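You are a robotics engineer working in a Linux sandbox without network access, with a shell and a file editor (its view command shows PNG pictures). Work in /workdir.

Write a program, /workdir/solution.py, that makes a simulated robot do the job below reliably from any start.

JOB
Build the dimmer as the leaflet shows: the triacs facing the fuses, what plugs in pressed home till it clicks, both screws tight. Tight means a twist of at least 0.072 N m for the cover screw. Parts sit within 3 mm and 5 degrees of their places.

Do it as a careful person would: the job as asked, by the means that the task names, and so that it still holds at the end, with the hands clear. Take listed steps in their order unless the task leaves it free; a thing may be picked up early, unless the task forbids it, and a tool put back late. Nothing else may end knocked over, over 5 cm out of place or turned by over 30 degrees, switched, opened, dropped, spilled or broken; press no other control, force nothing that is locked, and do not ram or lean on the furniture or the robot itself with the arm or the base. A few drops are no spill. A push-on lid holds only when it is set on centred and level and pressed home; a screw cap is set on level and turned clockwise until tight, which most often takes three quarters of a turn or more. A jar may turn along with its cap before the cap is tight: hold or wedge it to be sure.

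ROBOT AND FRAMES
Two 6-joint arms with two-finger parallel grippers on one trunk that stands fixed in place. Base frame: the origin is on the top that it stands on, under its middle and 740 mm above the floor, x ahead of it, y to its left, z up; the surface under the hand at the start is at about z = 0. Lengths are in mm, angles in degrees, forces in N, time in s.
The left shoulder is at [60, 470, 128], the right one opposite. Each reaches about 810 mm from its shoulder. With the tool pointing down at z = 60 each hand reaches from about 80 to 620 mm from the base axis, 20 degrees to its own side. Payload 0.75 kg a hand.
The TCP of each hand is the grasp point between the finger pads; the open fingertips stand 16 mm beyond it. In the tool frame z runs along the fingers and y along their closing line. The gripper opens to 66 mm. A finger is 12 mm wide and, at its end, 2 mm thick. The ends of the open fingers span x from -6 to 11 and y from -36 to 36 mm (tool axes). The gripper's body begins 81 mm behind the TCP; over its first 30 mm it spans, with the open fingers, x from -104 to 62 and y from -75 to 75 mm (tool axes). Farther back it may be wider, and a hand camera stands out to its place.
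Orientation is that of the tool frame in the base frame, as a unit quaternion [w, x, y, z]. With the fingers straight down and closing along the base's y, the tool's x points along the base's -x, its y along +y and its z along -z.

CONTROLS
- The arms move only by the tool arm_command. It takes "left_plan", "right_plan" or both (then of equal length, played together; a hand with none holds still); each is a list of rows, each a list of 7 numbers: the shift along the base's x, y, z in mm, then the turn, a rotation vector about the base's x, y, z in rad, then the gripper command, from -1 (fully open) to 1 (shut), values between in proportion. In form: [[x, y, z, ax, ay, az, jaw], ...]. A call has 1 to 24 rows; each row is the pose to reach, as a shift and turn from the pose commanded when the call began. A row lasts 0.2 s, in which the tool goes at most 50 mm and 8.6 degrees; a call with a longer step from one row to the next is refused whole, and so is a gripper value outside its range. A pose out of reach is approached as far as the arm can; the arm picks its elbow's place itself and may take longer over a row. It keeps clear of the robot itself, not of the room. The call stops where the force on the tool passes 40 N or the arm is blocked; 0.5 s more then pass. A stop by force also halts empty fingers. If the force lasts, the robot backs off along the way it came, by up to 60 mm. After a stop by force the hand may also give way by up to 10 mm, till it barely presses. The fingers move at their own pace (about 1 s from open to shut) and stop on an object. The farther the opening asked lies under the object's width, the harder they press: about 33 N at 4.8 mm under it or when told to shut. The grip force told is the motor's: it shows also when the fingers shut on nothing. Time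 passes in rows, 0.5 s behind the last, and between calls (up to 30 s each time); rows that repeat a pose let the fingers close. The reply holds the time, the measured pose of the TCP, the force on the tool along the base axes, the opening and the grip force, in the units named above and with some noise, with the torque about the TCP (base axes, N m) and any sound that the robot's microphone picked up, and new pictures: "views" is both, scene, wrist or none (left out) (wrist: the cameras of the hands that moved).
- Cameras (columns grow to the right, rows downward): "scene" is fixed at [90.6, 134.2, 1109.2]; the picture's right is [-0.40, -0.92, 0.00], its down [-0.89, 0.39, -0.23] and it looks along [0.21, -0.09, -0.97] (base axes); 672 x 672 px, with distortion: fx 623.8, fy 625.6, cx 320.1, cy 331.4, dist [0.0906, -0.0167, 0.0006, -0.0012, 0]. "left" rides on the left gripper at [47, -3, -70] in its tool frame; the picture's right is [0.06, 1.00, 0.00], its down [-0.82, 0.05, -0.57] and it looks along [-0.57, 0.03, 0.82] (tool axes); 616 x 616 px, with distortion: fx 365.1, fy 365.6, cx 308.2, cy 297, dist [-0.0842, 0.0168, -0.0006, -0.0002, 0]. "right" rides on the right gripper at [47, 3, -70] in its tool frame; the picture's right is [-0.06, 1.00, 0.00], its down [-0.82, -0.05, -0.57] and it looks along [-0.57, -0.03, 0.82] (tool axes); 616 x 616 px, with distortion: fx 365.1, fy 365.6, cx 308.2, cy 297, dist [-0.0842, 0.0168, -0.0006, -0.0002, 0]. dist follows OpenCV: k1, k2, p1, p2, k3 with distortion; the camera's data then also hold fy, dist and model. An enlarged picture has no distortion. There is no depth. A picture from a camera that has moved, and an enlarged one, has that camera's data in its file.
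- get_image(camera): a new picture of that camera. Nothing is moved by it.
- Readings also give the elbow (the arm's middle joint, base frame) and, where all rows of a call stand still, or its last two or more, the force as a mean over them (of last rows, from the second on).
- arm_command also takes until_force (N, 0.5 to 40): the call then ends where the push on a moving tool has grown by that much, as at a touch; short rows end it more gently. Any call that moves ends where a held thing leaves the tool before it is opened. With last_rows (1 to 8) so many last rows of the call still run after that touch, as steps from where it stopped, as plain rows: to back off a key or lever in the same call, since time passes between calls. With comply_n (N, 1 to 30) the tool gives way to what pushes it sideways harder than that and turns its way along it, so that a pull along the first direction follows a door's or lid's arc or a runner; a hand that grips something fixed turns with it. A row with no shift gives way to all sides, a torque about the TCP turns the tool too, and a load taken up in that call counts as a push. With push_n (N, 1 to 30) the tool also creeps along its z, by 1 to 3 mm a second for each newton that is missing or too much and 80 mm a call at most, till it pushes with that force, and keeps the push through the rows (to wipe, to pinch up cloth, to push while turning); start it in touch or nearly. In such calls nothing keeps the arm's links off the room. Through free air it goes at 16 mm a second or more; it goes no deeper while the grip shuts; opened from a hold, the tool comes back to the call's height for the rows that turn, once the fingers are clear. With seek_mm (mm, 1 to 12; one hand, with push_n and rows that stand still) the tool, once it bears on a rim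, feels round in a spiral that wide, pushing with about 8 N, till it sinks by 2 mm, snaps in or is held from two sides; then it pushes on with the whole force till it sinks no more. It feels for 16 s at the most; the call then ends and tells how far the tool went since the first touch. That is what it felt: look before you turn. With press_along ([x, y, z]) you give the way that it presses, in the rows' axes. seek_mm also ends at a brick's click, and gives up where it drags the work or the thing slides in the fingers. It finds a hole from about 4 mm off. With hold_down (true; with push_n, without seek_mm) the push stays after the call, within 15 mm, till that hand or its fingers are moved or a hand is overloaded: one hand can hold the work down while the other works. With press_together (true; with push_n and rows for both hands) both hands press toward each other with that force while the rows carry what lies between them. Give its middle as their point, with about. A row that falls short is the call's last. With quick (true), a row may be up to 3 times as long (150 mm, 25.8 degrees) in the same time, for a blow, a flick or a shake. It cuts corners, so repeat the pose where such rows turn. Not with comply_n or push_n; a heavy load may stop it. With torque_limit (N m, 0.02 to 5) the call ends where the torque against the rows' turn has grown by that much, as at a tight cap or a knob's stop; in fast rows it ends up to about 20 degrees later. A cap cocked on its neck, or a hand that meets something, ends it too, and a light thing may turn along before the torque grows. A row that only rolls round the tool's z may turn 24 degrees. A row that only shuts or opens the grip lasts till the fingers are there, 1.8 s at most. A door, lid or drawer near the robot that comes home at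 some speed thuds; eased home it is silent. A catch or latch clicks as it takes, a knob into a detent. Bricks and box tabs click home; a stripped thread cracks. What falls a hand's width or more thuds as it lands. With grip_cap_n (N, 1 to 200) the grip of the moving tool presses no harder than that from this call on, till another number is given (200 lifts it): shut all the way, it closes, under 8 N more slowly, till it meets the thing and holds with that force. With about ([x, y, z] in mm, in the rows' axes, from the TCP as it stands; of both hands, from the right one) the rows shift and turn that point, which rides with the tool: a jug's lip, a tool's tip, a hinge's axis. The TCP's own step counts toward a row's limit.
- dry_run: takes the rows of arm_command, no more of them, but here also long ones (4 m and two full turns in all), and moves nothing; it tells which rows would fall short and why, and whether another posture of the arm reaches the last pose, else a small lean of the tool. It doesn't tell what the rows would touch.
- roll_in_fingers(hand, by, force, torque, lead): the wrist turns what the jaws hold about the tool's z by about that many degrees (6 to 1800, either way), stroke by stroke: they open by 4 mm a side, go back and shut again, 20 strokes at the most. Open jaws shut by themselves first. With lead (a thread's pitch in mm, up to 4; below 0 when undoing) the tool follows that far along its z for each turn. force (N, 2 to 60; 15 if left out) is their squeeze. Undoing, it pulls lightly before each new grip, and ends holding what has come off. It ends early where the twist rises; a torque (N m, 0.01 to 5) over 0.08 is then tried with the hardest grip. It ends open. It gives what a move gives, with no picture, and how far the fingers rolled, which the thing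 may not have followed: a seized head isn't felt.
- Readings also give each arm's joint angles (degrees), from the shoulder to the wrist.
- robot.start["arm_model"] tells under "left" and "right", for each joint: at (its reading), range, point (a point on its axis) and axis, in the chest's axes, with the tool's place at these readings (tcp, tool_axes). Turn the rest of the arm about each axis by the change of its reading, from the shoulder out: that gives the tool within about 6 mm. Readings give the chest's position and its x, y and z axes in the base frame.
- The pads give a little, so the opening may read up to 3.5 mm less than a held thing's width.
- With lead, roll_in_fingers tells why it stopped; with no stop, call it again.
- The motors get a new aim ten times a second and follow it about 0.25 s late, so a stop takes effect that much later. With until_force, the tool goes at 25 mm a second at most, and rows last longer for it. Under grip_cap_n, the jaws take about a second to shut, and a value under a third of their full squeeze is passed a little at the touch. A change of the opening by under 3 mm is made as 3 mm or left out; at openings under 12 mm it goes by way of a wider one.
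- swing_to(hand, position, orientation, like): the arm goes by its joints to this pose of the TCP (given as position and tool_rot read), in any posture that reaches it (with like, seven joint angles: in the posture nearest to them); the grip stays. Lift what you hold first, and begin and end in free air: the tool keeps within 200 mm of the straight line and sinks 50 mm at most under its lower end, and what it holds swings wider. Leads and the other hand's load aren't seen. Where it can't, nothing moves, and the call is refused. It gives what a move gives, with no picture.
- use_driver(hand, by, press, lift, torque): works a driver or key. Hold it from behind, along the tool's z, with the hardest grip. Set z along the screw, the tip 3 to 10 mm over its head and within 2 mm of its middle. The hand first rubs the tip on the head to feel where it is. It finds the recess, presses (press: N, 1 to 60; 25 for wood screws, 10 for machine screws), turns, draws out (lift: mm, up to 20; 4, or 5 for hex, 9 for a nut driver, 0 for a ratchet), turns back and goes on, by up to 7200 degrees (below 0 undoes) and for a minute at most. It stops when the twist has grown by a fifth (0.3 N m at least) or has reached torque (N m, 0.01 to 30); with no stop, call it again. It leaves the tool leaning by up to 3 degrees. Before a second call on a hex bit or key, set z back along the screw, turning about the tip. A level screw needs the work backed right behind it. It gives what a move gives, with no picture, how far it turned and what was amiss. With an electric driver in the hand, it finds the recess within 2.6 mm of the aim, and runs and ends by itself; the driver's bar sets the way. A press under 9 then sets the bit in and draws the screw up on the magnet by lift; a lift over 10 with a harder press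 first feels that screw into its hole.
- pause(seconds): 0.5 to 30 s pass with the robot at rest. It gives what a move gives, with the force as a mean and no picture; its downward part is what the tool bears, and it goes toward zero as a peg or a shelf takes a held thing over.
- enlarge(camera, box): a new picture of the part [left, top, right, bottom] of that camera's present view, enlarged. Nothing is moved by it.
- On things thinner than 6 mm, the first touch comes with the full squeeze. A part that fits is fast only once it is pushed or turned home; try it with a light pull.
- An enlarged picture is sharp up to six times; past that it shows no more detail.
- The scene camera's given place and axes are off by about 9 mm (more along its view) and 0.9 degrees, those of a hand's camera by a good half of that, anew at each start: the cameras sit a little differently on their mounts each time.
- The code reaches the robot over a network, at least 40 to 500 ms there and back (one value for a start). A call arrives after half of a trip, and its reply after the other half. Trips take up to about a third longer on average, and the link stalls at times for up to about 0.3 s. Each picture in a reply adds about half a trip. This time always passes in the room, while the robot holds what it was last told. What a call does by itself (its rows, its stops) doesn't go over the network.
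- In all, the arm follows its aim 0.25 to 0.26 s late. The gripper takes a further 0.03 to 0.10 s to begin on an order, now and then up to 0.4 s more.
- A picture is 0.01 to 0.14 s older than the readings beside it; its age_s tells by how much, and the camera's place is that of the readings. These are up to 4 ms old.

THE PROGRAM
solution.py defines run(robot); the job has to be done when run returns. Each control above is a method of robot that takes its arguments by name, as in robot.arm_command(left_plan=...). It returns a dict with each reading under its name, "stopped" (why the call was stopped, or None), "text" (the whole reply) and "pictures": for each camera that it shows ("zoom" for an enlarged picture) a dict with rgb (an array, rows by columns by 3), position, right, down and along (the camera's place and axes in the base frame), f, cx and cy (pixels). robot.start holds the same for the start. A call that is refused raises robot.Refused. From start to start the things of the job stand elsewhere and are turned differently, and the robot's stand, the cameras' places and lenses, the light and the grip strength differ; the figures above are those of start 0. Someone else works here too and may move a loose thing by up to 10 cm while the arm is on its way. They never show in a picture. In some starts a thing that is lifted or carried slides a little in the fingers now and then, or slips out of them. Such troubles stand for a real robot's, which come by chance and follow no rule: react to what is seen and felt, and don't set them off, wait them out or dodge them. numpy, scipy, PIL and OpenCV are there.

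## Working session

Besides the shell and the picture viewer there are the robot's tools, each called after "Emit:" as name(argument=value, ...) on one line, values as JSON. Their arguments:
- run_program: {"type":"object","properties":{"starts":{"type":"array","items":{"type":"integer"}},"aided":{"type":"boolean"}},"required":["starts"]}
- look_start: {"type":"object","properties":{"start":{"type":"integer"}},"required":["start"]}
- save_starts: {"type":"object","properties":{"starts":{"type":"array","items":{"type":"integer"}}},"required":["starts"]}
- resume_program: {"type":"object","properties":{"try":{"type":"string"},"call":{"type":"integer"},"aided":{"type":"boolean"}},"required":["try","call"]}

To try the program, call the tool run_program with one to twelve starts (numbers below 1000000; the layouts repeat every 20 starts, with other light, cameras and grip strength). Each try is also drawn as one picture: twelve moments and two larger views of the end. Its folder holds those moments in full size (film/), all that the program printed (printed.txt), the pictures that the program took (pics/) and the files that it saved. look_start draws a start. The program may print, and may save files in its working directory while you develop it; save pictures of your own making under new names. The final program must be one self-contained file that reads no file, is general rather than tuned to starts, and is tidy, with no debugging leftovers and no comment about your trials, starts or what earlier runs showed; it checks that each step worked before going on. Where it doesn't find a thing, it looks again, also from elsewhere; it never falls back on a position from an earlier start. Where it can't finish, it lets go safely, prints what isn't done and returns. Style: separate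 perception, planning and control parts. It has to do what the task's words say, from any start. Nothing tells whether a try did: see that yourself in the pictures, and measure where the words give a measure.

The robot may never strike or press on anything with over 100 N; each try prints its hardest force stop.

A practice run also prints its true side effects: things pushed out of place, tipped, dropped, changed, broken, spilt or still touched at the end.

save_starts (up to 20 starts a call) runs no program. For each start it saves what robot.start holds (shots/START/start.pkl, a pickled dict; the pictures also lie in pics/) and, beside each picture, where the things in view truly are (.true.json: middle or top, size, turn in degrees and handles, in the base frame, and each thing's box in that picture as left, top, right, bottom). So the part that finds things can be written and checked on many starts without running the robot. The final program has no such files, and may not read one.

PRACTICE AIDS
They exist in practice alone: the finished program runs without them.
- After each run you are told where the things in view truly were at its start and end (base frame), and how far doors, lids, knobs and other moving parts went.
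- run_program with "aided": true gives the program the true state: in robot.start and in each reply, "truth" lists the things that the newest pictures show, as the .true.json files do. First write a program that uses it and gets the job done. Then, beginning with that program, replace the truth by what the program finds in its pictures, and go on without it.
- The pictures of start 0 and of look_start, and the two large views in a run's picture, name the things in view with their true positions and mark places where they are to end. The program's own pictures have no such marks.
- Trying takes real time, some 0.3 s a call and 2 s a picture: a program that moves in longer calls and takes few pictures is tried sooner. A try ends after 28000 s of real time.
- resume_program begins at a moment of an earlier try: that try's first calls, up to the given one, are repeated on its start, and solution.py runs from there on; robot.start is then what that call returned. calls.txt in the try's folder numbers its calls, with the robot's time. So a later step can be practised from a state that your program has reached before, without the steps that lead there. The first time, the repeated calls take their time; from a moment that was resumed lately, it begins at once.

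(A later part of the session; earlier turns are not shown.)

```bash
cd /workdir; cat src/n_job.py; cat exp/harness.py exp/go.py
```

```text
# ======================================================================================
# The job
# ======================================================================================

TRIES = 8


class Builder(Fitter):
    """Goes through the leaflet step by step, and starts a step afresh where it goes wrong."""

    def __init__(self, robot):
        super().__init__(robot)
        self.seats, self.handled = leaflet(), None

    def steps(self):
        """What is to be done, in order: words for it, the action and what it is done to."""
        steps = [("find the parts", self.survey)]
        for seat in self.seats:
            steps.append((f"fit the {seat.kind.name}", self.fill, seat))
        screws = [seat for seat in self.seats if seat.kind is SCREW]
        knobs = sum(seat.kind is KNOB for seat in self.seats)
        steps[-knobs:-knobs] = [*(("run the screw down", self.screw_in, seat) for seat in screws),
                                *(("tighten the screw", self.screw_tight, seat) for seat in screws),
                                ("put the screwdriver back", self.return_driver)]
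        return steps

    def survey(self):
        self.world.things = [self.find_base()]
        self.left.calibration.sightings.clear()
        self.calibrate(self.left, self.world.things[0], 7)
        self.world.take_stock(self.sweep(), unusual=False)
        if any(map(self.world.missing, STOCK)):
            self.world.take_stock(self.sweep(95))

    def last_place(self):
        return (self.handled or self.world.topmost()).pose[:3, 3]

    def engage(self, arm):
        """Clears the table for one arm; says whether that arm was ready to work."""
        self.park(arm.partner)
        if len(arm.calibration.sightings) >= 3:
            return True
        self.calibrate(arm, (self.world.loose(BOARD) or [self.world.topmost()])[0], 6)
        return False

    def choose(self, seat, goal):
        """The thing to go into a seat and the next move for it, or else a move for the holder that it lies on."""
        if not self.world.loose(seat.kind):
            self.park(self.right)
        things = sorted(self.search(seat.kind, self.last_place()),
                        key=lambda thing: (thing is not self.handled, round(tilt(thing.kind, thing.pose, goal) / 45)))
        for thing in things:
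            move = Planner(self.world, (self.left, self.right), thing).next_move(seat, goal)
            if move:
                return thing, thing, move
        for thing, holder in itertools.product(things, self.world.all_of(HOLDER)):
            move = gap(thing.pose, holder.pose)[0] < 35 and Planner(self.world, (self.left,), thing).drag(holder, seat, goal)
            if move:
                return thing, holder, move
        self.handled = things[0]
        self.world.doubt(things[0])
        raise Trouble(f"there is no way to take the {seat.kind.name}")

    def fill(self, seat):
        """Brings a thing into a seat, setting it down on the way where it has to be turned or handed on."""
        carrier = self.world.all_of(seat.carrier)[0]
        for _ in range(12):
            self.handled, thing, move = self.choose(seat, carrier.pose @ seat.pose)
            arm = move.arm
            P('MOVE', arm.side, thing.kind.name, thing.pose[:3, 3], 'cost', round(move.cost), 'lean', round(lean_of(thing.pose @ inverse(move.hold))), round(lean_of(move.target @ inverse(move.hold))), move.final or move.target[:3, 3]) #dev
            if not self.engage(arm):
                continue
            if thing.kind is HOLDER:
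                self.drag(thing, self.handled, move)
                continue
            if move.final and thing.kind in LARGE:
                place = inverse(carrier.pose) @ move.target
                self.hover(arm, moved(move.target @ inverse(move.hold), 50 * UP))
                move = move._replace(target=self.measure_carrier(arm.look(), carrier) @ place)
            if self.take(thing, move):
                arm.rise(20)
                if move.final:
                    self.insert(move, seat, carrier)
                    seat.thing = thing
                    return
                self.set_down(move)
        raise Trouble(f"the {seat.kind.name} does not get to its seat")

    def screw_in(self, seat):
        self.handled = seat.thing
        self.run_down(seat.thing)

    def screw_tight(self, seat):
        if self.left.load is None:
            self.take_driver(self.last_place())
        self.handled = self.left.load
        self.tighten(seat.thing)

    def return_driver(self):
        """Lays the screwdriver down, and sees that it lies where it did."""
        for _ in range(3):
            if self.left.load is not None:
                self.put_back(self.left)
            self.world.take_stock(self.views_of([self.driver_home[:2, 3]]))
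            pose = self.search(DRIVER, self.last_place())[0].pose
            P('  driver lies', gap(pose, self.driver_home)[0], angle_between(pose[:3, 2], self.driver_home[:3, 2])) #dev
            if gap(pose, self.driver_home)[0] < 35 and angle_between(pose[:3, 2], self.driver_home[:3, 2]) < 20:
                return
            self.take_driver(self.last_place())
        raise Trouble("the screwdriver is not back in its place")

    def free(self, arm):
        """Gets a hand clear and empty."""
        if arm.load is None:
            arm.grip(max(arm.wanted_opening, arm.opening + 8))
        if arm.pose[2, 3] < 200:
            arm.rise(35)
        if arm.load is not None and arm.opening < 1:
            P('  dropped', arm.load.kind.name) #dev
            self.world.things.remove(arm.load)
            arm.load.ride(None)
            arm.load = None
        if arm.load is not None:
            self.put_back(arm)
        arm.set_opening(WIDEST)

    def recover(self):
        """After trouble: empties the hands, then looks again at the dimmer and at where the work was."""
        self.free(self.right)
        self.free(self.left)
        self.park(self.right)
        if len(self.left.calibration.sightings) >= 3:
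            dimmer = self.world.topmost()
            views = self.views_of([self.last_place()[:2], dimmer.pose[:2, 3]])
            for view in views[1:]:
                with contextlib.suppress(Trouble):
                    self.measure_carrier(view, dimmer, (8, 100))
            self.world.take_stock(views)

    def attempt(self, words, action, *arguments):
        """Does one step; says whether it got done."""
        self.world.tried.clear()
        for _ in range(TRIES):
            try:
                action(*arguments)
                return True
            except Trouble as trouble:
                print(f"Trying again to {words}: {trouble}.")
                P('TROUBLE', words, trouble) #dev
            try:
                self.recover()
            except Trouble as trouble:
                print(f"While getting clear: {trouble}.")
                P('TROUBLE in recover', trouble) #dev
        return False

    def build(self):
        steps = self.steps()
        while steps and self.attempt(*steps[0]):
            steps.pop(0)
        for arm in (self.right, self.left):
            with contextlib.suppress(Trouble):
                self.free(arm)
            with contextlib.suppress(Trouble):
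                self.park(arm)
        print("Not done: " + ", ".join(words for words, *_ in steps) + "." if steps else "The dimmer is built.")


def run(robot):
    Builder(robot).build()
# ---- dev harness ----
import pickle,time,traceback,os,sys,io,json
np.set_printoptions(precision=2,suppress=True,linewidth=170)
_log=open('log.txt','w')
CFG=json.load(open('/workdir/cfg.json'))
_clock=[0.0,0,0]
def P(*a): print('[%d|%.0f]'%(_clock[1],_clock[0]),*a,file=_log,flush=True)
def tw(T):
    t=to_twist(T); return np.r_[t[:3],np.degrees(t[3:])]
def pack(v):
    return dict(rgb=cv2.imencode('.png',v.rgb)[1],focal=v.focal,centre=v.centre,dist=v.dist,pose=v.pose,fingers=[(f[1],2*abs(f[0][0].points[0,1])) for f in v.fingers])
KINDS={k.name:k for k in STOCK}
_shapes={id(k.solids):k.name for k in STOCK}
def SHOW(tag,view,kind,pose,others):
    os.makedirs('show',exist_ok=True); _clock[2]+=1
    pickle.dump(dict(view=pack(view),kind=kind.name,pose=pose,others=[(_shapes[id(s)],p) for s,p in others if id(s) in _shapes]),open('show/%04d_%03d_%s.pkl'%(_clock[1],_clock[2],tag),'wb'))
class Spy:
    def __init__(s,robot): s._r=robot; s.start=robot.start; s.Refused=robot.Refused
    def __getattr__(s,name):
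        def call(**kw):
            _clock[1]+=1; r=getattr(s._r,name)(**kw); _clock[0]=r.get('clock',_clock[0])
            extra=[l for l in r['text'].split('\n') if l and not l.startswith(('left_','right_','clock','chest','left joints allow','right joints allow'))]
            if extra and name not in('get_image','enlarge'): P(name,'|'.join(extra)[:400])
            return r
        return call
class _Pk(pickle.Pickler):
    def persistent_id(s,o):
        if isinstance(o,Kind): return ('kind',o.name)
        if isinstance(o,Spy): return ('robot',)
        if isinstance(o,type) and o.__name__ in globals() and globals()[o.__name__] is o and o.__name__ not in('Rotation',): return ('class',o.__name__)
def save_state(B):
    for a in (B.left,B.right): a.reply={k:v for k,v in a.reply.items() if k!='pictures'}; a.heard=a.heard[-200:]
    _Pk(open('ck_%d.pkl'%_clock[1],'wb'),2).dump(B); P('CHECKPOINT',_clock[1])
def load_state(f,robot):
    class U(pickle.Unpickler):
        def persistent_load(s,p): return KINDS[p[1]] if p[0]=='kind' else robot if p[0]=='robot' else globals()[p[1]]
    _clock[1]=int(f.split('ck_')[1][:-4]); B=U(open(f,'rb')).load()
    new=leaflet()
    for a in (B.left,B.right): a.__dict__.setdefault('taken',None); a.__dict__.setdefault('bias',np.zeros(3))
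    for k in ('mirages','tried'): B.world.__dict__.setdefault(k,[])
    B.__dict__.setdefault('handled',None)
    for a,b in zip(new,B.seats): a.thing=b.thing
    B.seats=new
    return B
def begin(robot):
    robot=Spy(robot); cfg=CFG
    if cfg.get('ck'): return load_state('/workdir/runs/'+cfg['ck'],robot),cfg
    return Builder(robot),cfg
import resource
_steps,_attempt=Builder.steps,Builder.attempt
def steps(self): return [(f'{i} {s[0]}',*s[1:]) for i,s in enumerate(_steps(self)) if not CFG.get('seats') or i in CFG['seats']]
def attempt(self,words,*a):
    P('STEP',words); r=_attempt(self,words,*a)
    if r: save_state(self)
    return r
Builder.steps,Builder.attempt=steps,attempt
def run(robot):
    try: begin(robot)[0].build()
    except Exception: P(traceback.format_exc())
    P('END rss',resource.getrusage(0).ru_maxrss//1024,'cpu',round(time.process_time()))
```

```bash
cd /workdir; cat src/e_fitting.py src/g_calibration.py
```

```text
# ======================================================================================
# Perception, part 1: pictures, and the pose of a known shape from its edges
# ======================================================================================

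WARMTH = np.array([1.0, 0.0, -1.0], np.float32)


def tone(rgb):
    """Logarithmic colour, in which a step at an edge depends little on exposure and colour cast."""
    return np.log(np.asarray(rgb, np.float32) + 18.0)


class View:
    """A picture with its lens, the best known pose of its camera (x right, y down, z ahead) and the fingers in it."""

    def __init__(self, picture):
        self.rgb, self.fingers = np.ascontiguousarray(picture["rgb"]), []
        self.focal = np.array([picture["f"], picture.get("fy", picture["f"])], float)
        self.centre = np.array([picture["cx"], picture["cy"]], float) - 0.5
        self.dist = np.array(picture.get("dist", np.zeros(5)), float)
        axes = np.array([picture["right"], picture["down"], picture["along"]], float).T
        self.pose = frame(Rotation.from_matrix(axes).as_matrix(), picture["position"])
        self.size = np.array(self.rgb.shape[1::-1])
        self._tones = {}

    def remade(self, rgb, focal, centre):
        """A view from the same camera with other pixels."""
        view = copy.copy(self)
        view.rgb, view.focal, view.centre, view._tones = rgb, focal, centre, {}
        view.size = np.array(rgb.shape[1::-1])
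        return view

    def around(self, point, radius, detail=6.0):
        """The part of the view within a radius of a point, with at most `detail` pixels to the mm."""
        middle, half = self.project(point), radius * self.scale(point) * 1.3 + 8
        low = np.clip(middle - half, 0, self.size - 8).astype(int)
        high = np.clip(middle + half, low + 8, self.size).astype(int)
        rgb = self.rgb[low[1]:high[1], low[0]:high[0]]
        size = np.maximum(((high - low) * min(1.0, detail / self.scale(point))).round().astype(int), 4)
        shrink = size / (high - low)
        return self.remade(cv2.resize(rgb, size, interpolation=cv2.INTER_AREA), self.focal * shrink,
                           (self.centre - low + 0.5) * shrink - 0.5)

    def smoothed(self, blur):
        if -blur not in self._tones:
            self._tones[-blur] = cv2.GaussianBlur(np.float32(self.rgb), (0, 0), blur)
        return self._tones[-blur]

    def tones(self, blur):
        if blur not in self._tones:
            self._tones[blur] = cv2.GaussianBlur(tone(self.rgb), (0, 0), blur)
        return self._tones[blur]

    def project(self, points):
        local = apply(inverse(self.pose), points)
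        plane = np.clip(local[..., :2] / np.maximum(local[..., 2:], 1.0), -2.0, 2.0)
        x, y = plane[..., 0], plane[..., 1]
        k1, k2, p1, p2, k3 = self.dist
        r2 = np.minimum(x * x + y * y, 1.6)
        gain = 1 + r2 * (k1 + r2 * (k2 + r2 * k3))
        bent = np.stack([x * gain + 2 * p1 * x * y + p2 * (r2 + 2 * x * x),
                         y * gain + p1 * (r2 + 2 * y * y) + 2 * p2 * x * y], -1)
        return bent * self.focal + self.centre

    def rays(self, pixels):
        plane = (np.asarray(pixels, float).reshape(-1, 1, 2) - self.centre) / self.focal
        if self.dist.any():
            plane = cv2.undistortPoints(plane, np.eye(3), self.dist)
        rays = np.c_[plane[:, 0], np.ones(len(plane))] @ self.pose[:3, :3].T
        return rays / np.linalg.norm(rays, axis=1, keepdims=True)

    def on_level(self, pixels, z):
        """Where the rays through the pixels meet the level plane at height z."""
        rays = self.rays(pixels)
        return self.pose[:3, 3] + rays * ((z - self.pose[2, 3]) / np.minimum(rays[:, 2:], -1e-3))

    def contains(self, pixels, margin=0.0):
        return ((pixels >= margin) & (pixels <= self.size - 1 - margin)).all(-1)

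    def scale(self, point):
        """Pixels per mm at a point."""
        return self.focal[0] / max(apply(inverse(self.pose), point)[2], 10.0)


def sample(image, pixels):
    """Bilinear samples of an image at an array of pixel positions with two leading axes."""
    pixels = pixels.astype(np.float32)
    return cv2.remap(image, pixels[..., 0], pixels[..., 1], cv2.INTER_LINEAR, borderMode=cv2.BORDER_REPLICATE)


class Outline:
    """Points on the visible edges of a shape, each with the colour step that is expected across it."""

    def __init__(self, view, solids, pose, others=(), spacing=4.0, limit=900, faintest=0.2):
        edges, eye = solids.edges, apply(inverse(pose), view.pose[:3, 3])
        sight = eye - (edges[:, :3] + edges[:, 3:6]) / 2
        front_a, front_b = (edges[:, 6:9] * sight).sum(1) > 0, (edges[:, 9:12] * sight).sum(1) > 0
        edges = edges[(front_a != front_b) | (front_a & (edges[:, 12] > 0))]
        ends = view.project(apply(pose, edges[:, :6].reshape(-1, 2, 3)))
        lengths = np.minimum(np.linalg.norm(ends[:, 1] - ends[:, 0], axis=1), 1500.0)
        totals = np.r_[0.0, np.cumsum(lengths)]
        marks = np.arange(spacing / 2, totals[-1], max(spacing, totals[-1] / (4 * limit)))
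        which = np.searchsorted(totals, marks, side="right") - 1
        share = ((marks - totals[which]) / lengths[which])[:, None]
        self.edges, self.ways = which, edges[which, 3:6] - edges[which, :3]
        self.points = edges[which, :3] + share * self.ways
        self.ways /= np.linalg.norm(self.ways, axis=1, keepdims=True)
        self.steps, self.shiny = np.zeros_like(self.points), np.zeros(len(self.points), bool)
        self._keep(view.contains(view.project(apply(pose, self.points)), 4))
        if len(self.points):
            self._expect(view, solids, pose, others, faintest)
        if len(self.points) > limit:
            self._keep(np.linspace(0, len(self.points) - 1, limit).astype(int))

    def _keep(self, which):
        self.points, self.edges, self.ways = self.points[which], self.edges[which], self.ways[which]
        self.steps, self.shiny = self.steps[which], self.shiny[which]

    def _expect(self, view, solids, pose, others, faintest):
        pixels, normals = self.seen(view, pose)
        rays = view.rays(np.vstack([pixels - 0.7 * normals, pixels + 0.7 * normals]))
        depth, colour, shiny, owner = cast(view.pose[:3, 3], rays, [(solids, pose), *others])
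        depth, colour, owner = depth.reshape(2, -1), tone(colour).reshape(2, -1, 3), owner.reshape(2, -1)
        distance = np.linalg.norm(apply(pose, self.points) - view.pose[:3, 3], axis=1)
        slack = 0.6 + 3.0 * distance / view.focal[0]
        open_to, own = depth > distance - slack, (owner == 0) & (np.abs(depth - distance) < slack + 2.5)
        visible = own.any(0) & open_to.any(0) & (open_to | own).all(0)
        self.steps, shiny = colour[1] - colour[0], shiny.reshape(2, -1)
        self.shiny, size = shiny.any(0), np.linalg.norm(self.steps, axis=1)
        self._keep(visible & ((shiny[0] != shiny[1]) | (size >= faintest)))

    def seen(self, view, pose):
        """Pixel positions of the points and the edges' normals in the picture."""
        pixels = view.project(apply(pose, self.points))
        along = view.project(apply(pose, self.points + 0.1 * self.ways)) - pixels
        along /= np.linalg.norm(along, axis=1, keepdims=True) + 1e-12
        return pixels, along[:, ::-1] * (-1, 1)

    def agreement(self, changes):
        """How far measured colour changes (points along the last axis but one) go the expected way."""
        size = np.linalg.norm(self.steps, axis=1) + 1e-9
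        along, power = (changes * (self.steps / size[:, None])).sum(-1), (changes ** 2).sum(-1)
        across = np.sqrt(np.maximum(power - along ** 2, 0.0))
        warming = (changes @ WARMTH) * np.clip(8 * (self.steps @ WARMTH), -2.0, 2.0)
        return np.where(self.shiny, 0.4 * np.sqrt(power) + warming, (along - 0.5 * across) / np.clip(size, 0.4, 1.0))

    def scores(self, view, poses, width):
        """Rates trial poses by the colour steps found within `width` pixels of the edges."""
        _, normals = self.seen(view, poses[len(poses) // 2])
        pixels = view.project(np.einsum("kij,nj->kni", poses[:, :3, :3], self.points) + poses[:, None, :3, 3])
        image = view.tones(max(0.7, round(0.6 * width, 1)))
        changes = sample(image, pixels + width * normals) - sample(image, pixels - width * normals)
        return np.clip(self.agreement(changes), 0.0, 0.6).mean(1) / 0.6

    def match(self, view, pose, reach):
        """For each point, the offset along its normal to the likeliest edge, and whether there is one."""
        pixels, normals = self.seen(view, pose)
        offsets = np.arange(-reach - 1.5, reach + 1.51, 0.5)
        image, tangents = view.smoothed(0.7), normals[:, ::-1] * (1, -1)
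        line = pixels + offsets[:, None, None] * normals
        profile = sum(sample(image, line + t * tangents) for t in (-1.2, 0.0, 1.2)) / 3
        strength = self.agreement((profile[4:] - profile[:-4]) / (0.5 * (profile.min(0) + profile.max(0)) + 18.0))
        offsets, middle = offsets[3:-3], strength[1:-1]
        peaks = (middle >= strength[:-2]) & (middle > strength[2:]) & (middle > 0.09)
        merit = np.where(peaks, np.minimum(middle, 0.7) * np.exp(-0.5 * (offsets[:, None] / (0.7 * reach)) ** 2), 0.0)
        best, column = merit.argmax(0), np.arange(len(pixels))
        before, at, after = strength[best, column], middle[best, column], strength[best + 2, column]
        fraction = np.clip(0.5 * (after - before) / np.maximum(2 * at - before - after, 1e-6), -0.5, 0.5)
        return pixels, normals, offsets[best] + 0.5 * fraction, merit.max(0) > 0


class Fit:
    """A measured pose: `quality` is the share of edge points found, `information` its inverse covariance."""

    def __init__(self, pose, quality=0.0, count=0, information=None):
        self.pose, self.quality, self.count, self.information = pose, quality, count, information


def fit_edges(view, solids, pose, sigma, others=(), reach=6.0, basis=None):
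    """Refines a pose on the picture's edges; sigma is its spread along and about the axes of a basis (else the base's)."""
    prior, within = pose, inverse(shift(*pose[:3, 3]) if basis is None else basis) @ pose
    axes = np.kron(np.eye(2), within[:3, :3])
    axes[:3, 3:] = np.cross(within[:3, 3], within[:3, :3].T).T
    stiffness = axes.T @ np.diag(1 / np.asarray(sigma) ** 2) @ axes
    nudges = [from_twist(row) for row in np.diag([0.01] * 3 + [1e-4] * 3)]
    result = Fit(pose)
    for stage in (reach, max(2.5, reach / 2), 2.0):
        outline = Outline(view, solids, pose, others)
        if len(outline.points) < 8:
            return Fit(pose)
        for _ in range(2):
            pixels, normals, offsets, found = outline.match(view, pose, stage)
            slopes = np.stack([((view.project(apply(pose @ nudge, outline.points)) - pixels) * normals).sum(1)
                               for nudge in nudges], 1) / ([0.01] * 3 + [1e-4] * 3)
            pull = stiffness @ to_twist(inverse(pose) @ prior)
            trust = min(1.0, 60.0 / max(found.sum(), 1)) / math.hypot(0.5, 0.2 * view.scale(pose[:3, 3])) ** 2
            step = np.zeros(6)
            for width in np.linspace(stage, max(0.6, stage / 4), 6):
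                weights = trust * found / (1 + ((offsets - slopes @ step) / width) ** 2) ** 2
                information = slopes.T @ (slopes * weights[:, None])
                step = np.linalg.solve(information + stiffness, slopes.T @ (weights * offsets) + pull)
            pose = pose @ from_twist(step)
            good = found & (np.abs(offsets - slopes @ step) < 1.2)
            result = Fit(pose, good.mean(), int(good.sum()), information)
    return result


def search_edges(view, solids, pose, trials, width, others=()):
    """The best of some trial poses near a pose, judged by the edges that show at that pose."""
    outline = Outline(view, solids, pose, others, limit=300)
    if len(outline.points) < 8:
        return pose, 0.0
    trials = np.array(trials)
    scores = np.concatenate([outline.scores(view, part, width)
                             for part in np.array_split(trials, 1 + len(trials) // 1500)])
    return trials[scores.argmax()], float(scores.max())


def slides(pose, axes, reach, step):
    """Trial poses on a square grid along two directions."""
    ticks = np.arange(-round(reach / step), round(reach / step) + 1) * step
    return [moved(pose, a * axes[0] + b * axes[1]) for a in ticks for b in ticks]

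# ======================================================================================
# Perception, part 3: where the arm and its camera truly are
# ======================================================================================

OFFSET_SPREAD = np.array([0.6, 0.8, 0.8, 3.0, 3.0, 3.0])
MOUNT_SPREAD = spread(4.5, 0.35)


def whitener(information, floor):
    """The matrix that scales the errors of a fit to unit spread, trusting it no further than a floor."""
    covariance = np.linalg.inv(information + np.diag(spread(100, 30) ** -2)) + np.diag(floor ** 2)
    return np.linalg.cholesky(np.linalg.inv(covariance)).T


class Calibration:
    """Estimates the offsets of the joint readings, and of the camera on its mount, from pictures of fixed things."""

    def __init__(self, side, told):
        self.side, self.told = side, told
        self.offsets, self.mount = np.zeros(6), np.eye(4)
        self.fingers, self.sightings = None, []

    def camera(self, readings):
        return forward(self.side, readings + self.offsets) @ self.mount @ self.told

    def see_fingers(self, view, tool, opening):
        """Places the camera on the gripper by a picture of the open fingers; says whether they were found."""
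        shape, ticks = finger_shape(opening), np.arange(-13.5, 13.6, 1.5)
        pose, _ = search_edges(view, shape, tool, [tool @ shift(*offset) for offset in itertools.product(ticks, repeat=3)], 5)
        fit = fit_edges(view, shape, pose, MOUNT_SPREAD, reach=8)
        if fit.quality > 0.5:
            self.fingers = inverse(view.pose) @ fit.pose, whitener(fit.information, spread(0.15, 0.15))
            self.mount = inverse(self.told @ self.fingers[0])
        return fit.quality > 0.5

    def see(self, readings, view, thing, fit):
        """Takes in a sighting of a thing, and renews the estimate and the poses of the things seen so far."""
        self.sightings.append((thing, thing.pose, readings, inverse(fit.pose) @ view.pose,
                               whitener(fit.information, spread(0.2, 0.06))))
        firsts = {thing: pose for thing, pose, *_ in reversed(self.sightings)}

        def errors(values):
            self.offsets, self.mount = values[:6] * OFFSET_SPREAD, from_twist(values[6:12] * MOUNT_SPREAD)
            for (thing, first), (x, y, yaw) in zip(firsts.items(), values[12:].reshape(-1, 3) * thing_spreads):
                thing.pose = moved(first @ rot_z(yaw), (x, y, 0))
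            seen, scale = self.fingers
            return np.concatenate([values, scale @ to_twist(self.mount @ self.told @ seen),
                                   *(scale @ to_twist(camera @ inverse(self.camera(readings)) @ thing.pose)
                                     for thing, _, readings, camera, scale in self.sightings)])

        thing_spreads = np.array([(1.0, 1.0, 0.2) if self.side == "right" else (20, 20, 2)] * len(firsts))
        result = least_squares(errors, np.zeros(12 + 3 * len(firsts)), diff_step=None, x_scale=1.0)
        return errors(result.x)
```

```bash
cd /workdir; cat src/f_finding.py
```

```text
# ======================================================================================
# Perception, part 2: finding things on the table
# ======================================================================================

WORK_AREA = np.array([[-20.0, -380.0], [660.0, 640.0]])


def balanced(view):
    """The view with its colour cast and uneven light taken out, judged by the table top."""
    shrink = min(1.0, 0.25 / view.scale(view.on_level(view.size / 2, 0.0)[0]))
    tones = tone(cv2.resize(view.rgb, None, fx=shrink, fy=shrink, interpolation=cv2.INTER_AREA))
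    light, hue = tones.mean(2), np.dstack([tones @ WARMTH, tones @ (-0.5, 1.0, -0.5)])
    plausible = (light > 4.1) & (np.abs(hue - (-0.22, 0.02)) < (0.2, 0.07)).all(2)
    if plausible.mean() < 0.03:
        return view
    edges = [np.arange(-0.45, 0.0, 0.01), np.arange(-0.06, 0.1, 0.01)]
    votes = cv2.GaussianBlur(np.histogram2d(*hue[plausible].T, edges)[0], (0, 0), 2.0)
    usual = np.array([edge[k] for edge, k in zip(edges, np.unravel_index(votes.argmax(), votes.shape))])
    expected, table = usual, np.median(tones[plausible], axis=0)
    for _ in range(4):
        bare = (plausible & (np.abs(hue - expected) < (0.05, 0.03)).all(2) & (light > table.mean(-1) - 0.25))
        weight = cv2.GaussianBlur(bare.astype(np.float32), (0, 0), 12)[..., None] + 1e-3
        table = (cv2.GaussianBlur(tones * bare[..., None], (0, 0), 12) + 1e-3 * table) / weight
        expected = np.dstack([table @ WARMTH, table @ (-0.5, 1.0, -0.5)])
    gain = cv2.resize(np.float32(TABLE / (np.exp(table) - 18.0)), view.size)
    return view.remade(cv2.multiply(view.rgb, gain, dtype=cv2.CV_8U), view.focal, view.centre)


def mismatch(rgb, colour, dimmest=0.45, brightest=1.35):
    """How unlike a colour the pixels are, allowing for light and shade."""
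    colour, ones = np.asarray(colour, np.float32), np.ones(3, np.float32)
    gain = np.float32(np.clip((rgb @ ones) / (colour @ ones), dimmest, brightest))
    return np.sqrt((tone(rgb) - tone(colour * gain[..., None])) ** 2 @ ones)


def shows(rgb, colour, shiny=False):
    """Which pixels of a balanced picture show this colour rather than the table."""
    dark = np.sum(colour, axis=-1) < 110
    vivid = np.minimum(np.ptp(tone(colour), axis=-1) / 0.8, 1.0)
    dimmest = np.where(dark, 0.0, np.where(shiny, 0.25, 0.5 - 0.15 * vivid))
    unlike = np.minimum(*(mismatch(rgb, np.add(colour, glare * vivid[..., None] ** 2), dimmest, np.where(dark | shiny, 2.0, 1.5))
                          for glare in (0, 18)))
    return unlike < np.minimum(0.17 + 0.13 * vivid, mismatch(rgb, TABLE, 0.35) + 0.1 * dark)


def coverage(view, kind, pose, others):
    """How well a thing's colours fill its outline at a pose, with bare table around it (0 to 1)."""
    pixels = view.project(apply(pose, kind.corners))
    low, high = pixels.min(0), pixels.max(0)
    rim = min(norm(high - low) / 7, 8 * view.scale(pose[:3, 3]))
    grid = np.stack(np.meshgrid(*np.linspace(low - rim, high + rim, 36).T), -1)
    _, colour, shiny, owner = cast(view.pose[:3, 3], view.rays(grid), [(kind.solids, pose), *others])
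    seen, framed = sample(view.rgb, grid).reshape(-1, 3), view.contains(grid).ravel()
    own, bare = (owner == 0) & framed, (owner < 0) & framed
    spilt = (mismatch(seen[bare], TABLE, 0.3) > 0.13).sum()
    return shows(seen[own], colour[own], shiny[own]).sum() / max(own.sum() + 0.6 * spilt, 120)


def exposure(view, kind, pose, others):
    """The share of a thing that is within the picture and not hidden."""
    eye, points = view.pose[:3, 3], apply(pose, kind.skin[::len(kind.skin) // 40 + 1])
    framed = view.contains(view.project(points), 3) & (apply(inverse(view.pose), points)[:, 2] > 0)
    if not framed.any():
        return 0.0
    distance = np.linalg.norm(points[framed] - eye, axis=1)
    return (cast(eye, (points[framed] - eye) / distance[:, None], others)[0] > distance - 3).sum() / len(points)


def colour_spots(view, colour, breadth):
    """Rays to the middles of the patches of a colour that have about a breadth, and how well each matches it."""
    small = view.around(view.on_level(view.size / 2, 0.0)[0], 1e4, 24.0 / breadth)
    mask = np.uint8(shows(small.rgb, colour, colour == STEEL))
    if colour == GREY:
        mask[mismatch(small.rgb, GREY, 0.7) > mismatch(small.rgb, BEIGE, 0.3)] = 0
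    for shape, pose in view.fingers:
        for solid in shape:
            cv2.fillConvexPoly(mask, cv2.convexHull(np.int32(small.project(apply(pose, solid.points)))), 0)
    mask = cv2.morphologyEx(mask, cv2.MORPH_OPEN, np.ones((3, 3), np.uint8))
    mask = cv2.morphologyEx(mask, cv2.MORPH_CLOSE, cv2.getStructuringElement(cv2.MORPH_ELLIPSE, (9, 9)))
    _, _, stats, middles = cv2.connectedComponentsWithStats(mask)
    scales = np.array([small.scale(point) for point in small.on_level(middles, 0.0)])
    match = 1 - np.abs(np.log2(np.sqrt(stats[:, cv2.CC_STAT_AREA]) / (scales * breadth)))
    match[0] = 0.0
    return small.rays(middles)[match > 0], match[match > 0]


RESTING = spread((6, 6, 0.1), (0.15, 0.15, 10))


def swung(poses, angles):
    return [frame(rot_z(angle)[:3, :3] @ pose[:3, :3], pose[:3, 3]) for pose in poses for angle in angles]


def track(view, kind, guess, others, reach, swing=6.0, sigma=RESTING, drop=0.0):
    """Measures a resting thing that is within `reach` mm of a guess (and `drop` mm in height)."""
    view = view.around(guess[:3, 3], kind.radius + reach)
    pose, step, scale = guess, reach / 4, view.scale(guess[:3, 3])
    if kind.turns == 0 and abs(guess[2, 2]) > 0.9:
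        swing, sigma = 0.0, np.r_[sigma[:5], 1e-3]
    while True:
        trials = swung(slides(pose, np.eye(3), 4 * step, step), np.unique(np.linspace(-swing, swing, 5)))
        trials = [moved(trial, height * UP) for trial in trials for height in np.unique(np.linspace(-drop, drop, 3))]
        pose, _ = search_edges(view, kind.solids, pose, trials, max(1.5, 0.8 * step * scale), others)
        if step * scale < 3.0:
            return fit_edges(view, kind.solids, pose, sigma, others, 4.0)
        step, swing, drop = step / 3, swing / 2, drop / 2


def track_held(view, kind, guess, others, basis):
    """Measures a thing between the fingers, whose pads lie at a basis; it takes clear signs to believe that it slid."""
    view = view.around(guess[:3, 3], kind.radius + 12)

    def refit(slips, width, sigma, reach):
        pose, _ = search_edges(view, kind.solids, guess, [basis @ slip @ inverse(basis) @ guess for slip in slips], width, others)
        return fit_edges(view, kind.solids, pose, sigma, others, reach, basis)

    firm = spread((0.6, 0.3, 0.6), (1.0, 1.5, 1.0))
    if kind is SCREW:
        best = refit([shift(x / 4, y / 4) for x, y in itertools.product(range(-12, 13), range(-2, 3))], 1.5, firm, 3)
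    else:
        best = fit_edges(view, kind.solids, guess, firm, others, 6, basis)
        for step in (1.0, 3.0) if best.quality < 0.7 else ():
            slips = [shift(x, 0, z) @ rot_y(angle * min(3.0, 60 / kind.radius))
                     for x, z, angle in itertools.product(np.arange(-4, 5) * step, repeat=3)]
            fit = refit(slips, max(1.5, 0.7 * step * view.scale(guess[:3, 3])), spread((1.5, 0.4, 1.5), (1.5, 5, 1.5)), 4 + 2 * step)
            if fit.quality > best.quality + 0.14 and fit.count > best.count:
                best = fit
    if kind is DRIVER:
        rocking = itertools.product(np.arange(-6, 6.1, 0.3), repeat=2)
        trials = [best.pose @ turned(np.eye(4), rot_y(a) @ rot_x(b), 88 * UP) for a, b in rocking]
        pose, _ = search_edges(view, kind.solids, best.pose, trials, 1.5, others)
        best = fit_edges(view, kind.solids, pose, spread(1.5, 3), others, 3, basis)
    elif kind.turns == 0:
        best.pose = frame(aligning(guess[:3, 2], best.pose[:3, 2])[:3, :3] @ guess[:3, :3], best.pose[:3, 3])
    return best


def seated(view, kind, expected, others):
    """The pose of a thing if a close view shows it to sit where it is expected, else None."""
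    fit = track(view, kind, expected, others, 1.6, 0.0, spread((2, 2, 1), 2))
    P('  seated', round(fit.quality, 2), fit.pose[:3, 3] - expected[:3, 3], round(angle_between(fit.pose[:3, 2], expected[:3, 2]), 1)) #dev
    SHOW('seated', view, kind, fit.pose, others) #dev
    level = angle_between(fit.pose[:3, 2], expected[:3, 2]) < (2 if kind in LARGE else 6)
    return fit.pose if fit.quality > 0.4 and gap(fit.pose, expected)[0] < 3.5 and level else None


def recognise(view, kind, rest, key_point, spot, others):
    """The likeliest pose of a thing that lies in a given way with its key colour at a spot, and its score."""
    step = max(1.5, kind.radius / 16)
    view = view.around(spot, 2 * kind.radius, 3.0 / step)
    upright = abs(rest[2, 2]) > 0.9
    period = 360 // kind.turns if upright and kind.turns else 1 if upright else 180 if kind.flips else 360
    rated = []
    for yaw in range(0, period, 30):
        poses = [moved(pose, (spot - apply(pose, key_point)) * (1, 1, 0))
                 for pose in swung([rest], (yaw - 10, yaw, yaw + 10))]
        trials = [trial for pose in poses for trial in slides(pose, np.eye(3), 3 * step, step)]
        pose, score = search_edges(view, kind.solids, poses[1], trials, 2.2, others)
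        rated.append((score * coverage(view, kind, pose, others), pose))
    best = (0.0, rest)
    for score, pose in sorted(rated, key=lambda pair: -pair[0])[:3]:
        if score > 0.1:
            fit = track(view, kind, pose, others, 2 * step)
            best = max(best, (math.sqrt(fit.quality) * coverage(view, kind, fit.pose, others), fit.pose),
                       key=lambda pair: pair[0])
    return best


def creases(view, kind, pose, others):
    """The length (mm) of the edges within a thing's outline that a close view shows, less that of those it lacks."""
    scale = view.scale(pose[:3, 3])
    outline = Outline(view, kind.solids, pose, others, 0.4 * scale, 4000, 0.0)
    if not len(outline.points):
        return 0.0
    pixels, normals = outline.seen(view, pose)
    beside = view.rays([pixels - 0.65 * scale * normals, pixels + 0.65 * scale * normals])
    inner = (cast(view.pose[:3, 3], beside, [(kind.solids, pose), *others])[3].reshape(2, -1) == 0).all(0)
    profiles = sample(view.tones(0.7), pixels + np.linspace(-0.6, 0.6, 13)[:, None, None] * scale * normals)
    total = 0.0
    for edge in np.unique(outline.edges[inner]):
        along = inner & (outline.edges == edge)
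        if along.sum() > 7:
            steps = np.linalg.norm(np.median(profiles[3:, along] - profiles[:-3, along], axis=1), axis=1)
            strength = steps[1:-1][(steps[1:-1] >= steps[:-2]) & (steps[1:-1] >= steps[2:])].max(initial=0.0)
            total += 0.4 * along.sum() * np.clip(strength / 0.035 - 1.0, -1.0, 1.0)
    return total


def rate_twins(view, kind, pose, others):
    """Measures a resting thing in a close view as each of its look-alike poses; gives their scores and poses."""
    view = view.around(pose[:3, 3], kind.radius + 3, 9.0)
    fits = [fit_edges(view, kind.solids, pose @ twin, spread((3, 3, 2), (0.5, 0.5, 5)), others, 9.0) for twin in kind.twins]
    return np.array([creases(view, kind, fit.pose, others) + 40 * fit.quality for fit in fits]), fits


def strange_spots(view, others, colour, height, breadth):
    """Where a colour shows that the known things don't account for: clearness, point, and the level under it."""
    eye, (rays, clearness) = view.pose[:3, 3], colour_spots(view, colour, breadth)
    depth, behind, shiny, owner = cast(eye, rays, others)
    strange = ~((owner >= 0) & (shows(behind, colour) | shiny)) & (rays[:, 2] < -0.5)
    for ray, distance, clear, index in zip(rays[strange], depth[strange], clearness[strange], owner[strange]):
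        ground = max(eye[2] + distance * ray[2], 0.0)
        flat = index >= 0 and any(others[index][0] is kind.solids for kind in FLAT)
        for level in () if ground > 70 else (0.0, ground) if flat else (0.0,):
            spot = eye + ray * (level + height - eye[2]) / ray[2]
            if ((spot[:2] > WORK_AREA[0]) & (spot[:2] < WORK_AREA[1])).all():
                yield clear * -ray[2], spot, level


def suspects(sights, colour, height, breadth):
    """Spots at which several views agree on a strange colour, the clearest first, each with its best view.

    Each sight is a balanced view with the things known to be in it.
    """
    spots = [(*spot, sight) for sight in sights for spot in strange_spots(*sight, colour, height, breadth)]
    groups = []
    for clear, spot, level, sight in sorted(spots, key=lambda entry: -entry[0]):
        near = [group for group in groups if norm(group[1] - spot) < 0.4 * breadth + 2 and abs(group[2] - level) < 2]
        if near:
            near[0][0].setdefault(id(sight), clear)
        else:
            groups.append(({id(sight): clear}, spot, level, sight))
    return [group[1:] for group in sorted(groups, key=lambda group: -sum(sorted(group[0].values())[-3:]))]


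def evidence(sights, kind, pose):
    """How well the views that should show a thing at a pose do show it (0 to 1)."""
    scores, weights = [], []
    for view, others in sights:
        share = exposure(view, kind, pose, others)
        if share > 0.3:
            scores.append(coverage(view, kind, pose, others))
            weights.append(share ** 2 * view.scale(pose[:3, 3]))
    return np.dot(scores, weights) / (sum(weights) + 0.05)


def detect(sights, kind, usual=True):
    """Scores and poses of what may be further things of a kind, the likeliest spots first."""
    count = 1 if usual else None
    for colour, key_point, breadth in kind.keys[:count]:
        for spot, level, (view, others) in suspects(sights, colour, apply(kind.rests[0], key_point)[2], breadth)[:8]:
            score, pose = max((recognise(view, kind, moved(rest, level * UP), key_point, spot, others)
                               for rest in kind.rests[:count]), key=lambda pair: pair[0])
            if score > 0.2:
                yield (score + 2 * evidence(sights, kind, pose)) / 3, pose
```

```bash
cd /workdir; for s in 101 102 103 104 105 106 107 108 109 110; do echo "== $s"; grep -E "TROUBLE|END|Traceback" runs/050_start$s/log.txt | cut -c1-140 | uniq -c -f1 | head -20; done
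```

```text
== 101
      1 [467|1115] TROUBLE 9 fit the triac the triac does not go in
      1 [949|2224] END rss 268 cpu 96
== 102
      2 [58|149] TROUBLE 1 fit the board no free way
      1 [817|1836] TROUBLE 19 tighten the screw no free way
      1 [855|1936] TROUBLE 20 put the screwdriver back no free way
      1 [856|1938] TROUBLE in recover no free way
      1 [856|1938] TROUBLE 20 put the screwdriver back no free way
      1 [857|1939] TROUBLE in recover no free way
      1 [857|1939] TROUBLE 20 put the screwdriver back no free way
      1 [858|1941] TROUBLE in recover no free way
      1 [858|1941] TROUBLE 20 put the screwdriver back no free way
      1 [859|1942] TROUBLE in recover no free way
      1 [859|1942] TROUBLE 20 put the screwdriver back no free way
      1 [860|1944] TROUBLE in recover no free way
      1 [860|1944] TROUBLE 20 put the screwdriver back no free way
      1 [861|1945] TROUBLE in recover no free way
      1 [861|1945] TROUBLE 20 put the screwdriver back no free way
      1 [862|1946] TROUBLE in recover no free way
      1 [862|1946] TROUBLE 20 put the screwdriver back no free way
      1 [863|1948] TROUBLE in recover no free way
      1 [864|1949] END rss 265 cpu 83
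== 103
      1 [129|313] TROUBLE 5 fit the choke the choke is not where it was
      1 [399|962] TROUBLE 10 fit the triac the triac does not go in
      1 [545|1327] TROUBLE 13 fit the cover stopped in row 7 (left hand): the held thing left the tool; the commanded pose is now the measured one
      1 [866|2074] END rss 269 cpu 99
== 104
      1 [536|1273] TROUBLE 14 fit the screw no free way
      1 [538|1277] TROUBLE in recover no free way
      1 [577|1360] TROUBLE 14 fit the screw the screw does not sit right
      1 [586|1378] TROUBLE 14 fit the screw the screw is not where it was
      1 [627|1463] TROUBLE 14 fit the screw the screw does not sit right
      1 [637|1482] TROUBLE 14 fit the screw the screw is not where it was
      1 [681|1571] TROUBLE 14 fit the screw the screw is not to be found
      1 [688|1586] TROUBLE 14 fit the screw there is no way to take the screw
      1 [731|1673] TROUBLE 14 fit the screw the screw is not to be found
      1 [742|1699] END rss 269 cpu 122
== 105
      1 [54|138] TROUBLE 1 fit the board no free way
      1 [605|1405] TROUBLE 15 fit the screw stopped in row 3 (left hand): the held thing left the tool; the commanded pose is now the measured one
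      1 [874|1984] END rss 275 cpu 98
== 106
      1 [239|603] TROUBLE 8 fit the relay the arm fell short
      1 [808|2014] END rss 271 cpu 85
== 107
      1 [716|1573] TROUBLE 19 tighten the screw no free way
      1 [801|1772] END rss 270 cpu 83
== 108
      1 [119|268] TROUBLE 4 fit the choke the choke is not in the hand as it should be
      2 [278|629] TROUBLE 8 fit the relay there is no way to take the relay
      1 [351|756] TROUBLE 8 fit the relay the relay is not to be found
      1 [625|1388] TROUBLE 13 fit the cover the cover is not in the hand as it should be
      1 [643|1429] TROUBLE 13 fit the cover the cover is not where it was
      1 [981|2132] END rss 268 cpu 121
== 109
      1 [803|1942] END rss 269 cpu 78
== 110
      1 [716|1628] TROUBLE 18 tighten the screw stopped in row 6 (left hand): the held thing left the tool; the commanded pose is now the measured o
      1 [876|1954] END rss 267 cpu 86
```

```bash
cd /workdir; ls runs/050_start104 | head -50; ls runs/050_start104/film; ./lg 050_start104 "lowered|carrier|pressed" | sed -n '/STEP 14/,$p' | head -90
```

```text
calls.txt
ck_110.pkl
ck_128.pkl
ck_147.pkl
ck_163.pkl
ck_181.pkl
ck_228.pkl
ck_282.pkl
ck_320.pkl
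ck_369.pkl
ck_406.pkl
ck_443.pkl
ck_46.pkl
ck_482.pkl
ck_511.pkl
film
film.png
log.txt
pics
printed.txt
show
solution.py
00_0s.png
01_52s.png
02_89s.png
03_173s.png
04_271s.png
05_419s.png
06_589s.png
07_807s.png
08_1000s.png
09_1232s.png
10_1438s.png
11_1699s.png
[511|1212] STEP 14 fit the screw
[511|1212] MOVE left screw [339.4 52.7 4.54] cost 3 lean 0 0 [200. 60. 4.54]
[513|1218] measure screw 0.56 48 0.72 [0.01 0. 1.64] [0.35 -0.4 -0.73]
[518|1230] at grasp [-0.22 -0.76 -0.07 -0.19 -0.32 0.21] [0.5 -1.1 2.7]
[519|1232] gripped 7.7 9 31.1
[525|1246] held screw 0.81 98 [0.48 -0.19 0.17 -0.03 -0. 0.14] 7.7
[529|1254] MOVE left screw [200. 60. 4.54] cost 16 lean 40 38 True
[532|1265] measure screw 0.43 53 0.6 [0. -0.01 -0.3] [-3.26 -0.13 -0.88]
[534|1269] at grasp [-0.64 1.66 1.32 -0.44 -0.1 -0.1] [0.1 -0.6 2.7]
[535|1270] gripped 7.7 9 30.9
[536|1273] TROUBLE 14 fit the screw no free way
[538|1277] TROUBLE in recover no free way
[538|1277] MOVE left screw [496.8 315.5 4.54] cost 2 lean 0 0 [500. 380. 4.54]
[541|1287] measure screw 0.48 38 0.68 [-0.01 -0.01 5.29] [-0.24 0.73 -0.15]
[544|1294] at grasp [1.94 0.99 1.41 -0.2 0.36 0.37] [-5.6 1.5 2.3]
[545|1295] gripped 7.9 9 31.0
[549|1303] held screw 0.92 100 [-0.74 -0.19 -0.01 -0.15 0.55 -0.75] 7.9
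[554|1314] MOVE left screw [500. 380. 4.54] cost 24 lean 35 43 True
[556|1320] measure screw 0.5 58 0.68 [0. -0.01 -0.93] [1.35 0.9 -0.74]
[559|1327] at grasp [-0.03 0.46 -0.12 -0.11 0.08 0.11] [-0.3 -0.8 2.8]
[560|1328] gripped 7.7 9 30.6
[565|1340] held screw 0.36 10 [-1.52 -0.05 -0.18 0.01 -0.51 0.01] 7.7
[574|1356] seated 0.33 [-1.89 -0.65 -0.04] 0.5
[577|1360] seated 0.34 [-0.42 -0.5 -0.13] 0.0
[577|1360] TROUBLE 14 fit the screw the screw does not sit right
[584|1371] MOVE left screw [371.43 290.96 65.99] cost 0 lean 0 0 True
[586|1378] measure screw 0.26 29 1.0 [0.01 0. 0.] [-1.13 2.74 -0.09]
[586|1378] TROUBLE 14 fit the screw the screw is not where it was
[593|1389] MOVE left screw [184.22 65.49 4.54] cost 16 lean 40 38 True
[596|1401] measure screw 0.49 62 0.54 [0.05 -0.01 1.44] [-1.96 -3.4 -0.8]
[598|1405] at grasp [-0.32 0.13 0.21 -0.22 -0.24 0.05] [0.1 -0.5 2.4]
[599|1406] gripped 7.7 9 31.4
[605|1421] held screw 0.39 13 [-0.85 0.04 -0.06 -0.03 0.16 -0.02] 7.7
[612|1434] held screw 0.64 28 [1.17 -0.24 -0.12 0.01 0.03 0.01] 7.9
[624|1458] seated 0.31 [-2.1 1.3 -0.05] 0.1
[627|1463] seated 0.29 [-1.11 0.02 -0.18] 0.1
[627|1463] TROUBLE 14 fit the screw the screw does not sit right
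[634|1473] MOVE left screw [370.66 290.68 65.99] cost 0 lean 0 0 True
[637|1482] measure screw 0.29 6 0.81 [-0. -0. 0.] [8.02 11.81 0.01]
[637|1482] TROUBLE 14 fit the screw the screw is not where it was
[681|1571] TROUBLE 14 fit the screw the screw is not to be found
[688|1586] TROUBLE 14 fit the screw there is no way to take the screw
[731|1673] TROUBLE 14 fit the screw the screw is not to be found
[742|1699] END rss 269 cpu 122
```

```bash
cd /workdir; cat exp/dev.py; cat exp/show.py; cat exp/sub.py; ls exp
```

```text
import sys,json,glob,pickle,os
def _load(names=None):
    src=''.join(open(f).read() for f in sorted(glob.glob('/workdir/src/[a-y]_*.py')))
    exec(compile(src,'/workdir/all_src.py','exec'),globals())
    open('/workdir/all_src.py','w').write(src)
_load()
DEBUG=False
np.set_printoptions(precision=2,suppress=True,linewidth=170)
def loadpic(f):
    d=json.load(open(f.replace('.png','.json'))); d['rgb']=cv2.imread(f)[:,:,::-1].copy(); return d
def overlay(view,items,others=(),scale=1,gain=1.3,match=True):
    im=cv2.resize(np.clip(view.rgb[:,:,::-1]*float(gain),0,255).astype(np.uint8),None,fx=scale,fy=scale,interpolation=cv2.INTER_CUBIC)
    for k,(s,p) in enumerate(items):
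        o=Outline(view,s,p,list(others)+[it for j,it in enumerate(items) if j!=k],spacing=4,limit=2500)
        if not len(o.points): continue
        px,n,off,found=o.match(view,p,2.0)
        for u,f,d in zip(px,found,off):
            cv2.circle(im,(int(((u[0]+.5)*scale-.5)*16),int(((u[1]+.5)*scale-.5)*16)),14,(0,255,0) if f and abs(d)<1.2 else (255,0,255),-1,cv2.LINE_AA,4)
    return im
def tile(ims,out,cols=3,size=None):
    s=size or max(i.shape[0] for i in ims)
    ims=[cv2.resize(i,(s,s),interpolation=cv2.INTER_AREA) if i.shape[:2]!=(s,s) else i for i in ims]
    while len(ims)%cols: ims.append(np.zeros_like(ims[0]))
    cv2.imwrite(out,np.vstack([np.hstack(ims[i:i+cols]) for i in range(0,len(ims),cols)]))
def qm(q): return Rotation.from_quat([q[1],q[2],q[3],q[0]]).as_matrix()
def tw(T):
    t=to_twist(T); return np.r_[t[:3],np.degrees(t[3:])]
def loadplan(f):
    d=pickle.load(open(f,'rb')); v=View.__new__(View); v.rgb=cv2.imdecode(d['rgb'],1); v.focal,v.centre,v.pose,v.dist,v._tones=d['focal'],d['centre'],d['pose'],np.zeros(5),{}; v.size=np.array(v.rgb.shape[1::-1]); return v
def grid(ims,out,cols,scale=1):
    ims=[cv2.resize(i,None,fx=scale,fy=scale,interpolation=cv2.INTER_AREA) for i in ims]
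    while len(ims)%cols: ims.append(np.zeros_like(ims[0]))
    cv2.imwrite(out,np.vstack([np.hstack(ims[i:i+cols]) for i in range(0,len(ims),cols)]))
def truth(s): return json.load(open(f'/workdir/shots/{s%20}/pics/000_scene.true.json'))['things']
def unpack(d):
    v=View.__new__(View); v.rgb=cv2.imdecode(d['rgb'],1); v.focal,v.centre,v.pose,v.dist,v._tones=d['focal'],d['centre'],d['pose'],d['dist'],{}
    v.size=np.array(v.rgb.shape[1::-1]); v.fingers=[(finger_shape(o),p) for p,o in d['fingers']]; return v
class FakeRobot:
    def __init__(s,n): s.start=pickle.load(open(f'/workdir/shots/{n%20}/start.pkl','rb'))
def fake(n):
    L=Lookout(FakeRobot(n))
    for a in (L.left,L.right):
        def play(rows,a=a,**k): a.aim=a.read=forward(a.side,rows[-1]-a.offsets); a.rows=getattr(a,'rows',0)+len(rows)
        a.play=play; a.look=lambda:None
    return L
KINDS={k.name:k for k in STOCK}
def loadworld(n,W=None):
    W=W or World(); th,W.bare,off=pickle.load(open(f'/tmp/world{n}.pkl','rb')); W.things=[Thing(KINDS[k],p) for k,p in th]; return W
def P(*a): 
    if DEBUG: print(*a)
def SHOW(*a): pass
def loadshow(f):
    d=pickle.load(open(f,'rb')); v=unpack(d['view']); return v,KINDS[d['kind']],d['pose'],[(KINDS[k].solids,p) for k,p in d['others']]+v.fingers
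def loadck(f,robot=None):
    class U(pickle.Unpickler):
        def persistent_load(s,p): return KINDS[p[1]] if p[0]=='kind' else robot if p[0]=='robot' else globals()[p[1]]
    B=U(open(glob.glob('/workdir/runs/'+f)[0],'rb')).load(); new=leaflet()
    for a,b in zip(new,B.seats): a.thing=b.thing
    B.seats=new; return B
def wire(view,items,scale,gain=1.2):
    im=cv2.resize(np.clip(view.rgb[:,:,::-1]*float(gain),0,255).astype(np.uint8),None,fx=scale,fy=scale,interpolation=cv2.INTER_CUBIC)
    for solids,pose in items:
        for s in solids:
            for e in s.edges:
                if e[12]:
                    a,b=((view.project(apply(pose,e[:6].reshape(2,3)))+.5)*scale-.5)*16
                    cv2.line(im,tuple(a.astype(int)),tuple(b.astype(int)),(0,0,255),1,cv2.LINE_AA,4)
    return im
def showfiles(run,pat): return sorted(glob.glob(glob.glob(f'/workdir/runs/{run}*')[0]+f'/show/*{pat}*.pkl'))
CFG={}
def sweep_views(run,B,n=12):
    ck=sorted(glob.glob(glob.glob(f'/workdir/runs/{run}')[0]+'/pics/*left.png'))
    a=B.left; k=len(a.calibration.sightings); out=[]
    for f in ck[1+k:1+k+n]: a.opening=66; out.append(balanced(a.view(loadpic(f))))
    return out
# ./py exp/show.py RUN size cols [c] pattern...   (c: crop round the thing)
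from dev import *
run,size,cols=sys.argv[1],int(sys.argv[2]),int(sys.argv[3]); pats=sys.argv[4:]; crop='c' in pats; raw='r' in pats; ims=[]
for p in pats:
    for f in sorted(glob.glob(glob.glob(f'/workdir/runs/{run}*')[0]+f'/show/*{p}*.pkl')) if len(p)>1 else ():
        v,k,pose,oth=loadshow(f)
        if crop: v=v.around(pose[:3,3],k.radius+10,20)
        im=overlay(v,[] if raw else [(k.solids,pose)],oth,size/v.size.max()); im=cv2.copyMakeBorder(im,0,max(0,size-im.shape[0]),0,max(0,size-im.shape[1]),0)[:size,:size].copy()
        cv2.putText(im,os.path.basename(f)[:-4],(4,16),0,0.5,(0,255,255),1); ims.append(im)
tile(ims,'/tmp/a.png',cols,size); print(len(ims))
def sub(f,a,b,n=1):
    f='/workdir/src/'+f if '/' not in f else f
    import glob
    f=glob.glob(f+'*')[0] if not f.endswith('.py') else f
    s=open(f).read(); assert a in s,(f,a); open(f,'w').write(s.replace(a,b,n))
bundle.py
dev.py
e1.py
e10.py
e11.py
e12.py
e13.py
e14.py
e2.py
e20.py
e21.py
e22.py
e23.py
e24.py
e25.py
e26.py
e27.py
e28.py
e29.py
e3.py
e30.py
e4.py
e5.py
e6.py
e7.py
e8.py
e9.py
go.py
harness.py
lib0.py
plan.py
show.py
sub.py
survey.py
t_base.py
t_cal.py
t_cal2.py
t_cal3.py
t_cal4.py
t_cal5.py
t_cov.py
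t_cov2.py
t_detect.py
t_drv.py
t_drv2.py
t_drv3.py
t_drv4.py
t_drv5.py
t_fb.py
t_fit.py
t_model.py
t_plan.py
t_rel.py
t_sag.py
t_scr.py
t_stock.py
t_twin.py
x_tip.py
```

```bash
cd /workdir; ./py exp/show.py 050_start104 400 4 0532 0556 0565 0574 0575 0577 0586 0605 0612 0624 0625 0627; ls runs/050_start104/show | sed -n '/^05[3-9]/p;/^06/p' | tr '\n' ' '
```

```text
13
0532_090_measure.pkl 0541_091_measure.pkl 0549_092_held.pkl 0556_093_measure.pkl 0565_094_held.pkl 0565_095_carrier.pkl 0573_096_carrier.pkl 0574_097_seated.pkl 0576_098_carrier.pkl 0577_099_seated.pkl 0584_100_carrier.pkl 0586_101_measure.pkl 0593_102_carrier.pkl 0596_103_measure.pkl 0605_104_held.pkl 0605_105_carrier.pkl 0612_106_held.pkl 0612_107_carrier.pkl 0623_108_carrier.pkl 0624_109_seated.pkl 0626_110_carrier.pkl 0627_111_seated.pkl 0634_112_carrier.pkl 0637_113_measure.pkl 0644_114_carrier.pkl 0688_115_carrier.pkl 0694_116_carrier.pkl 
```

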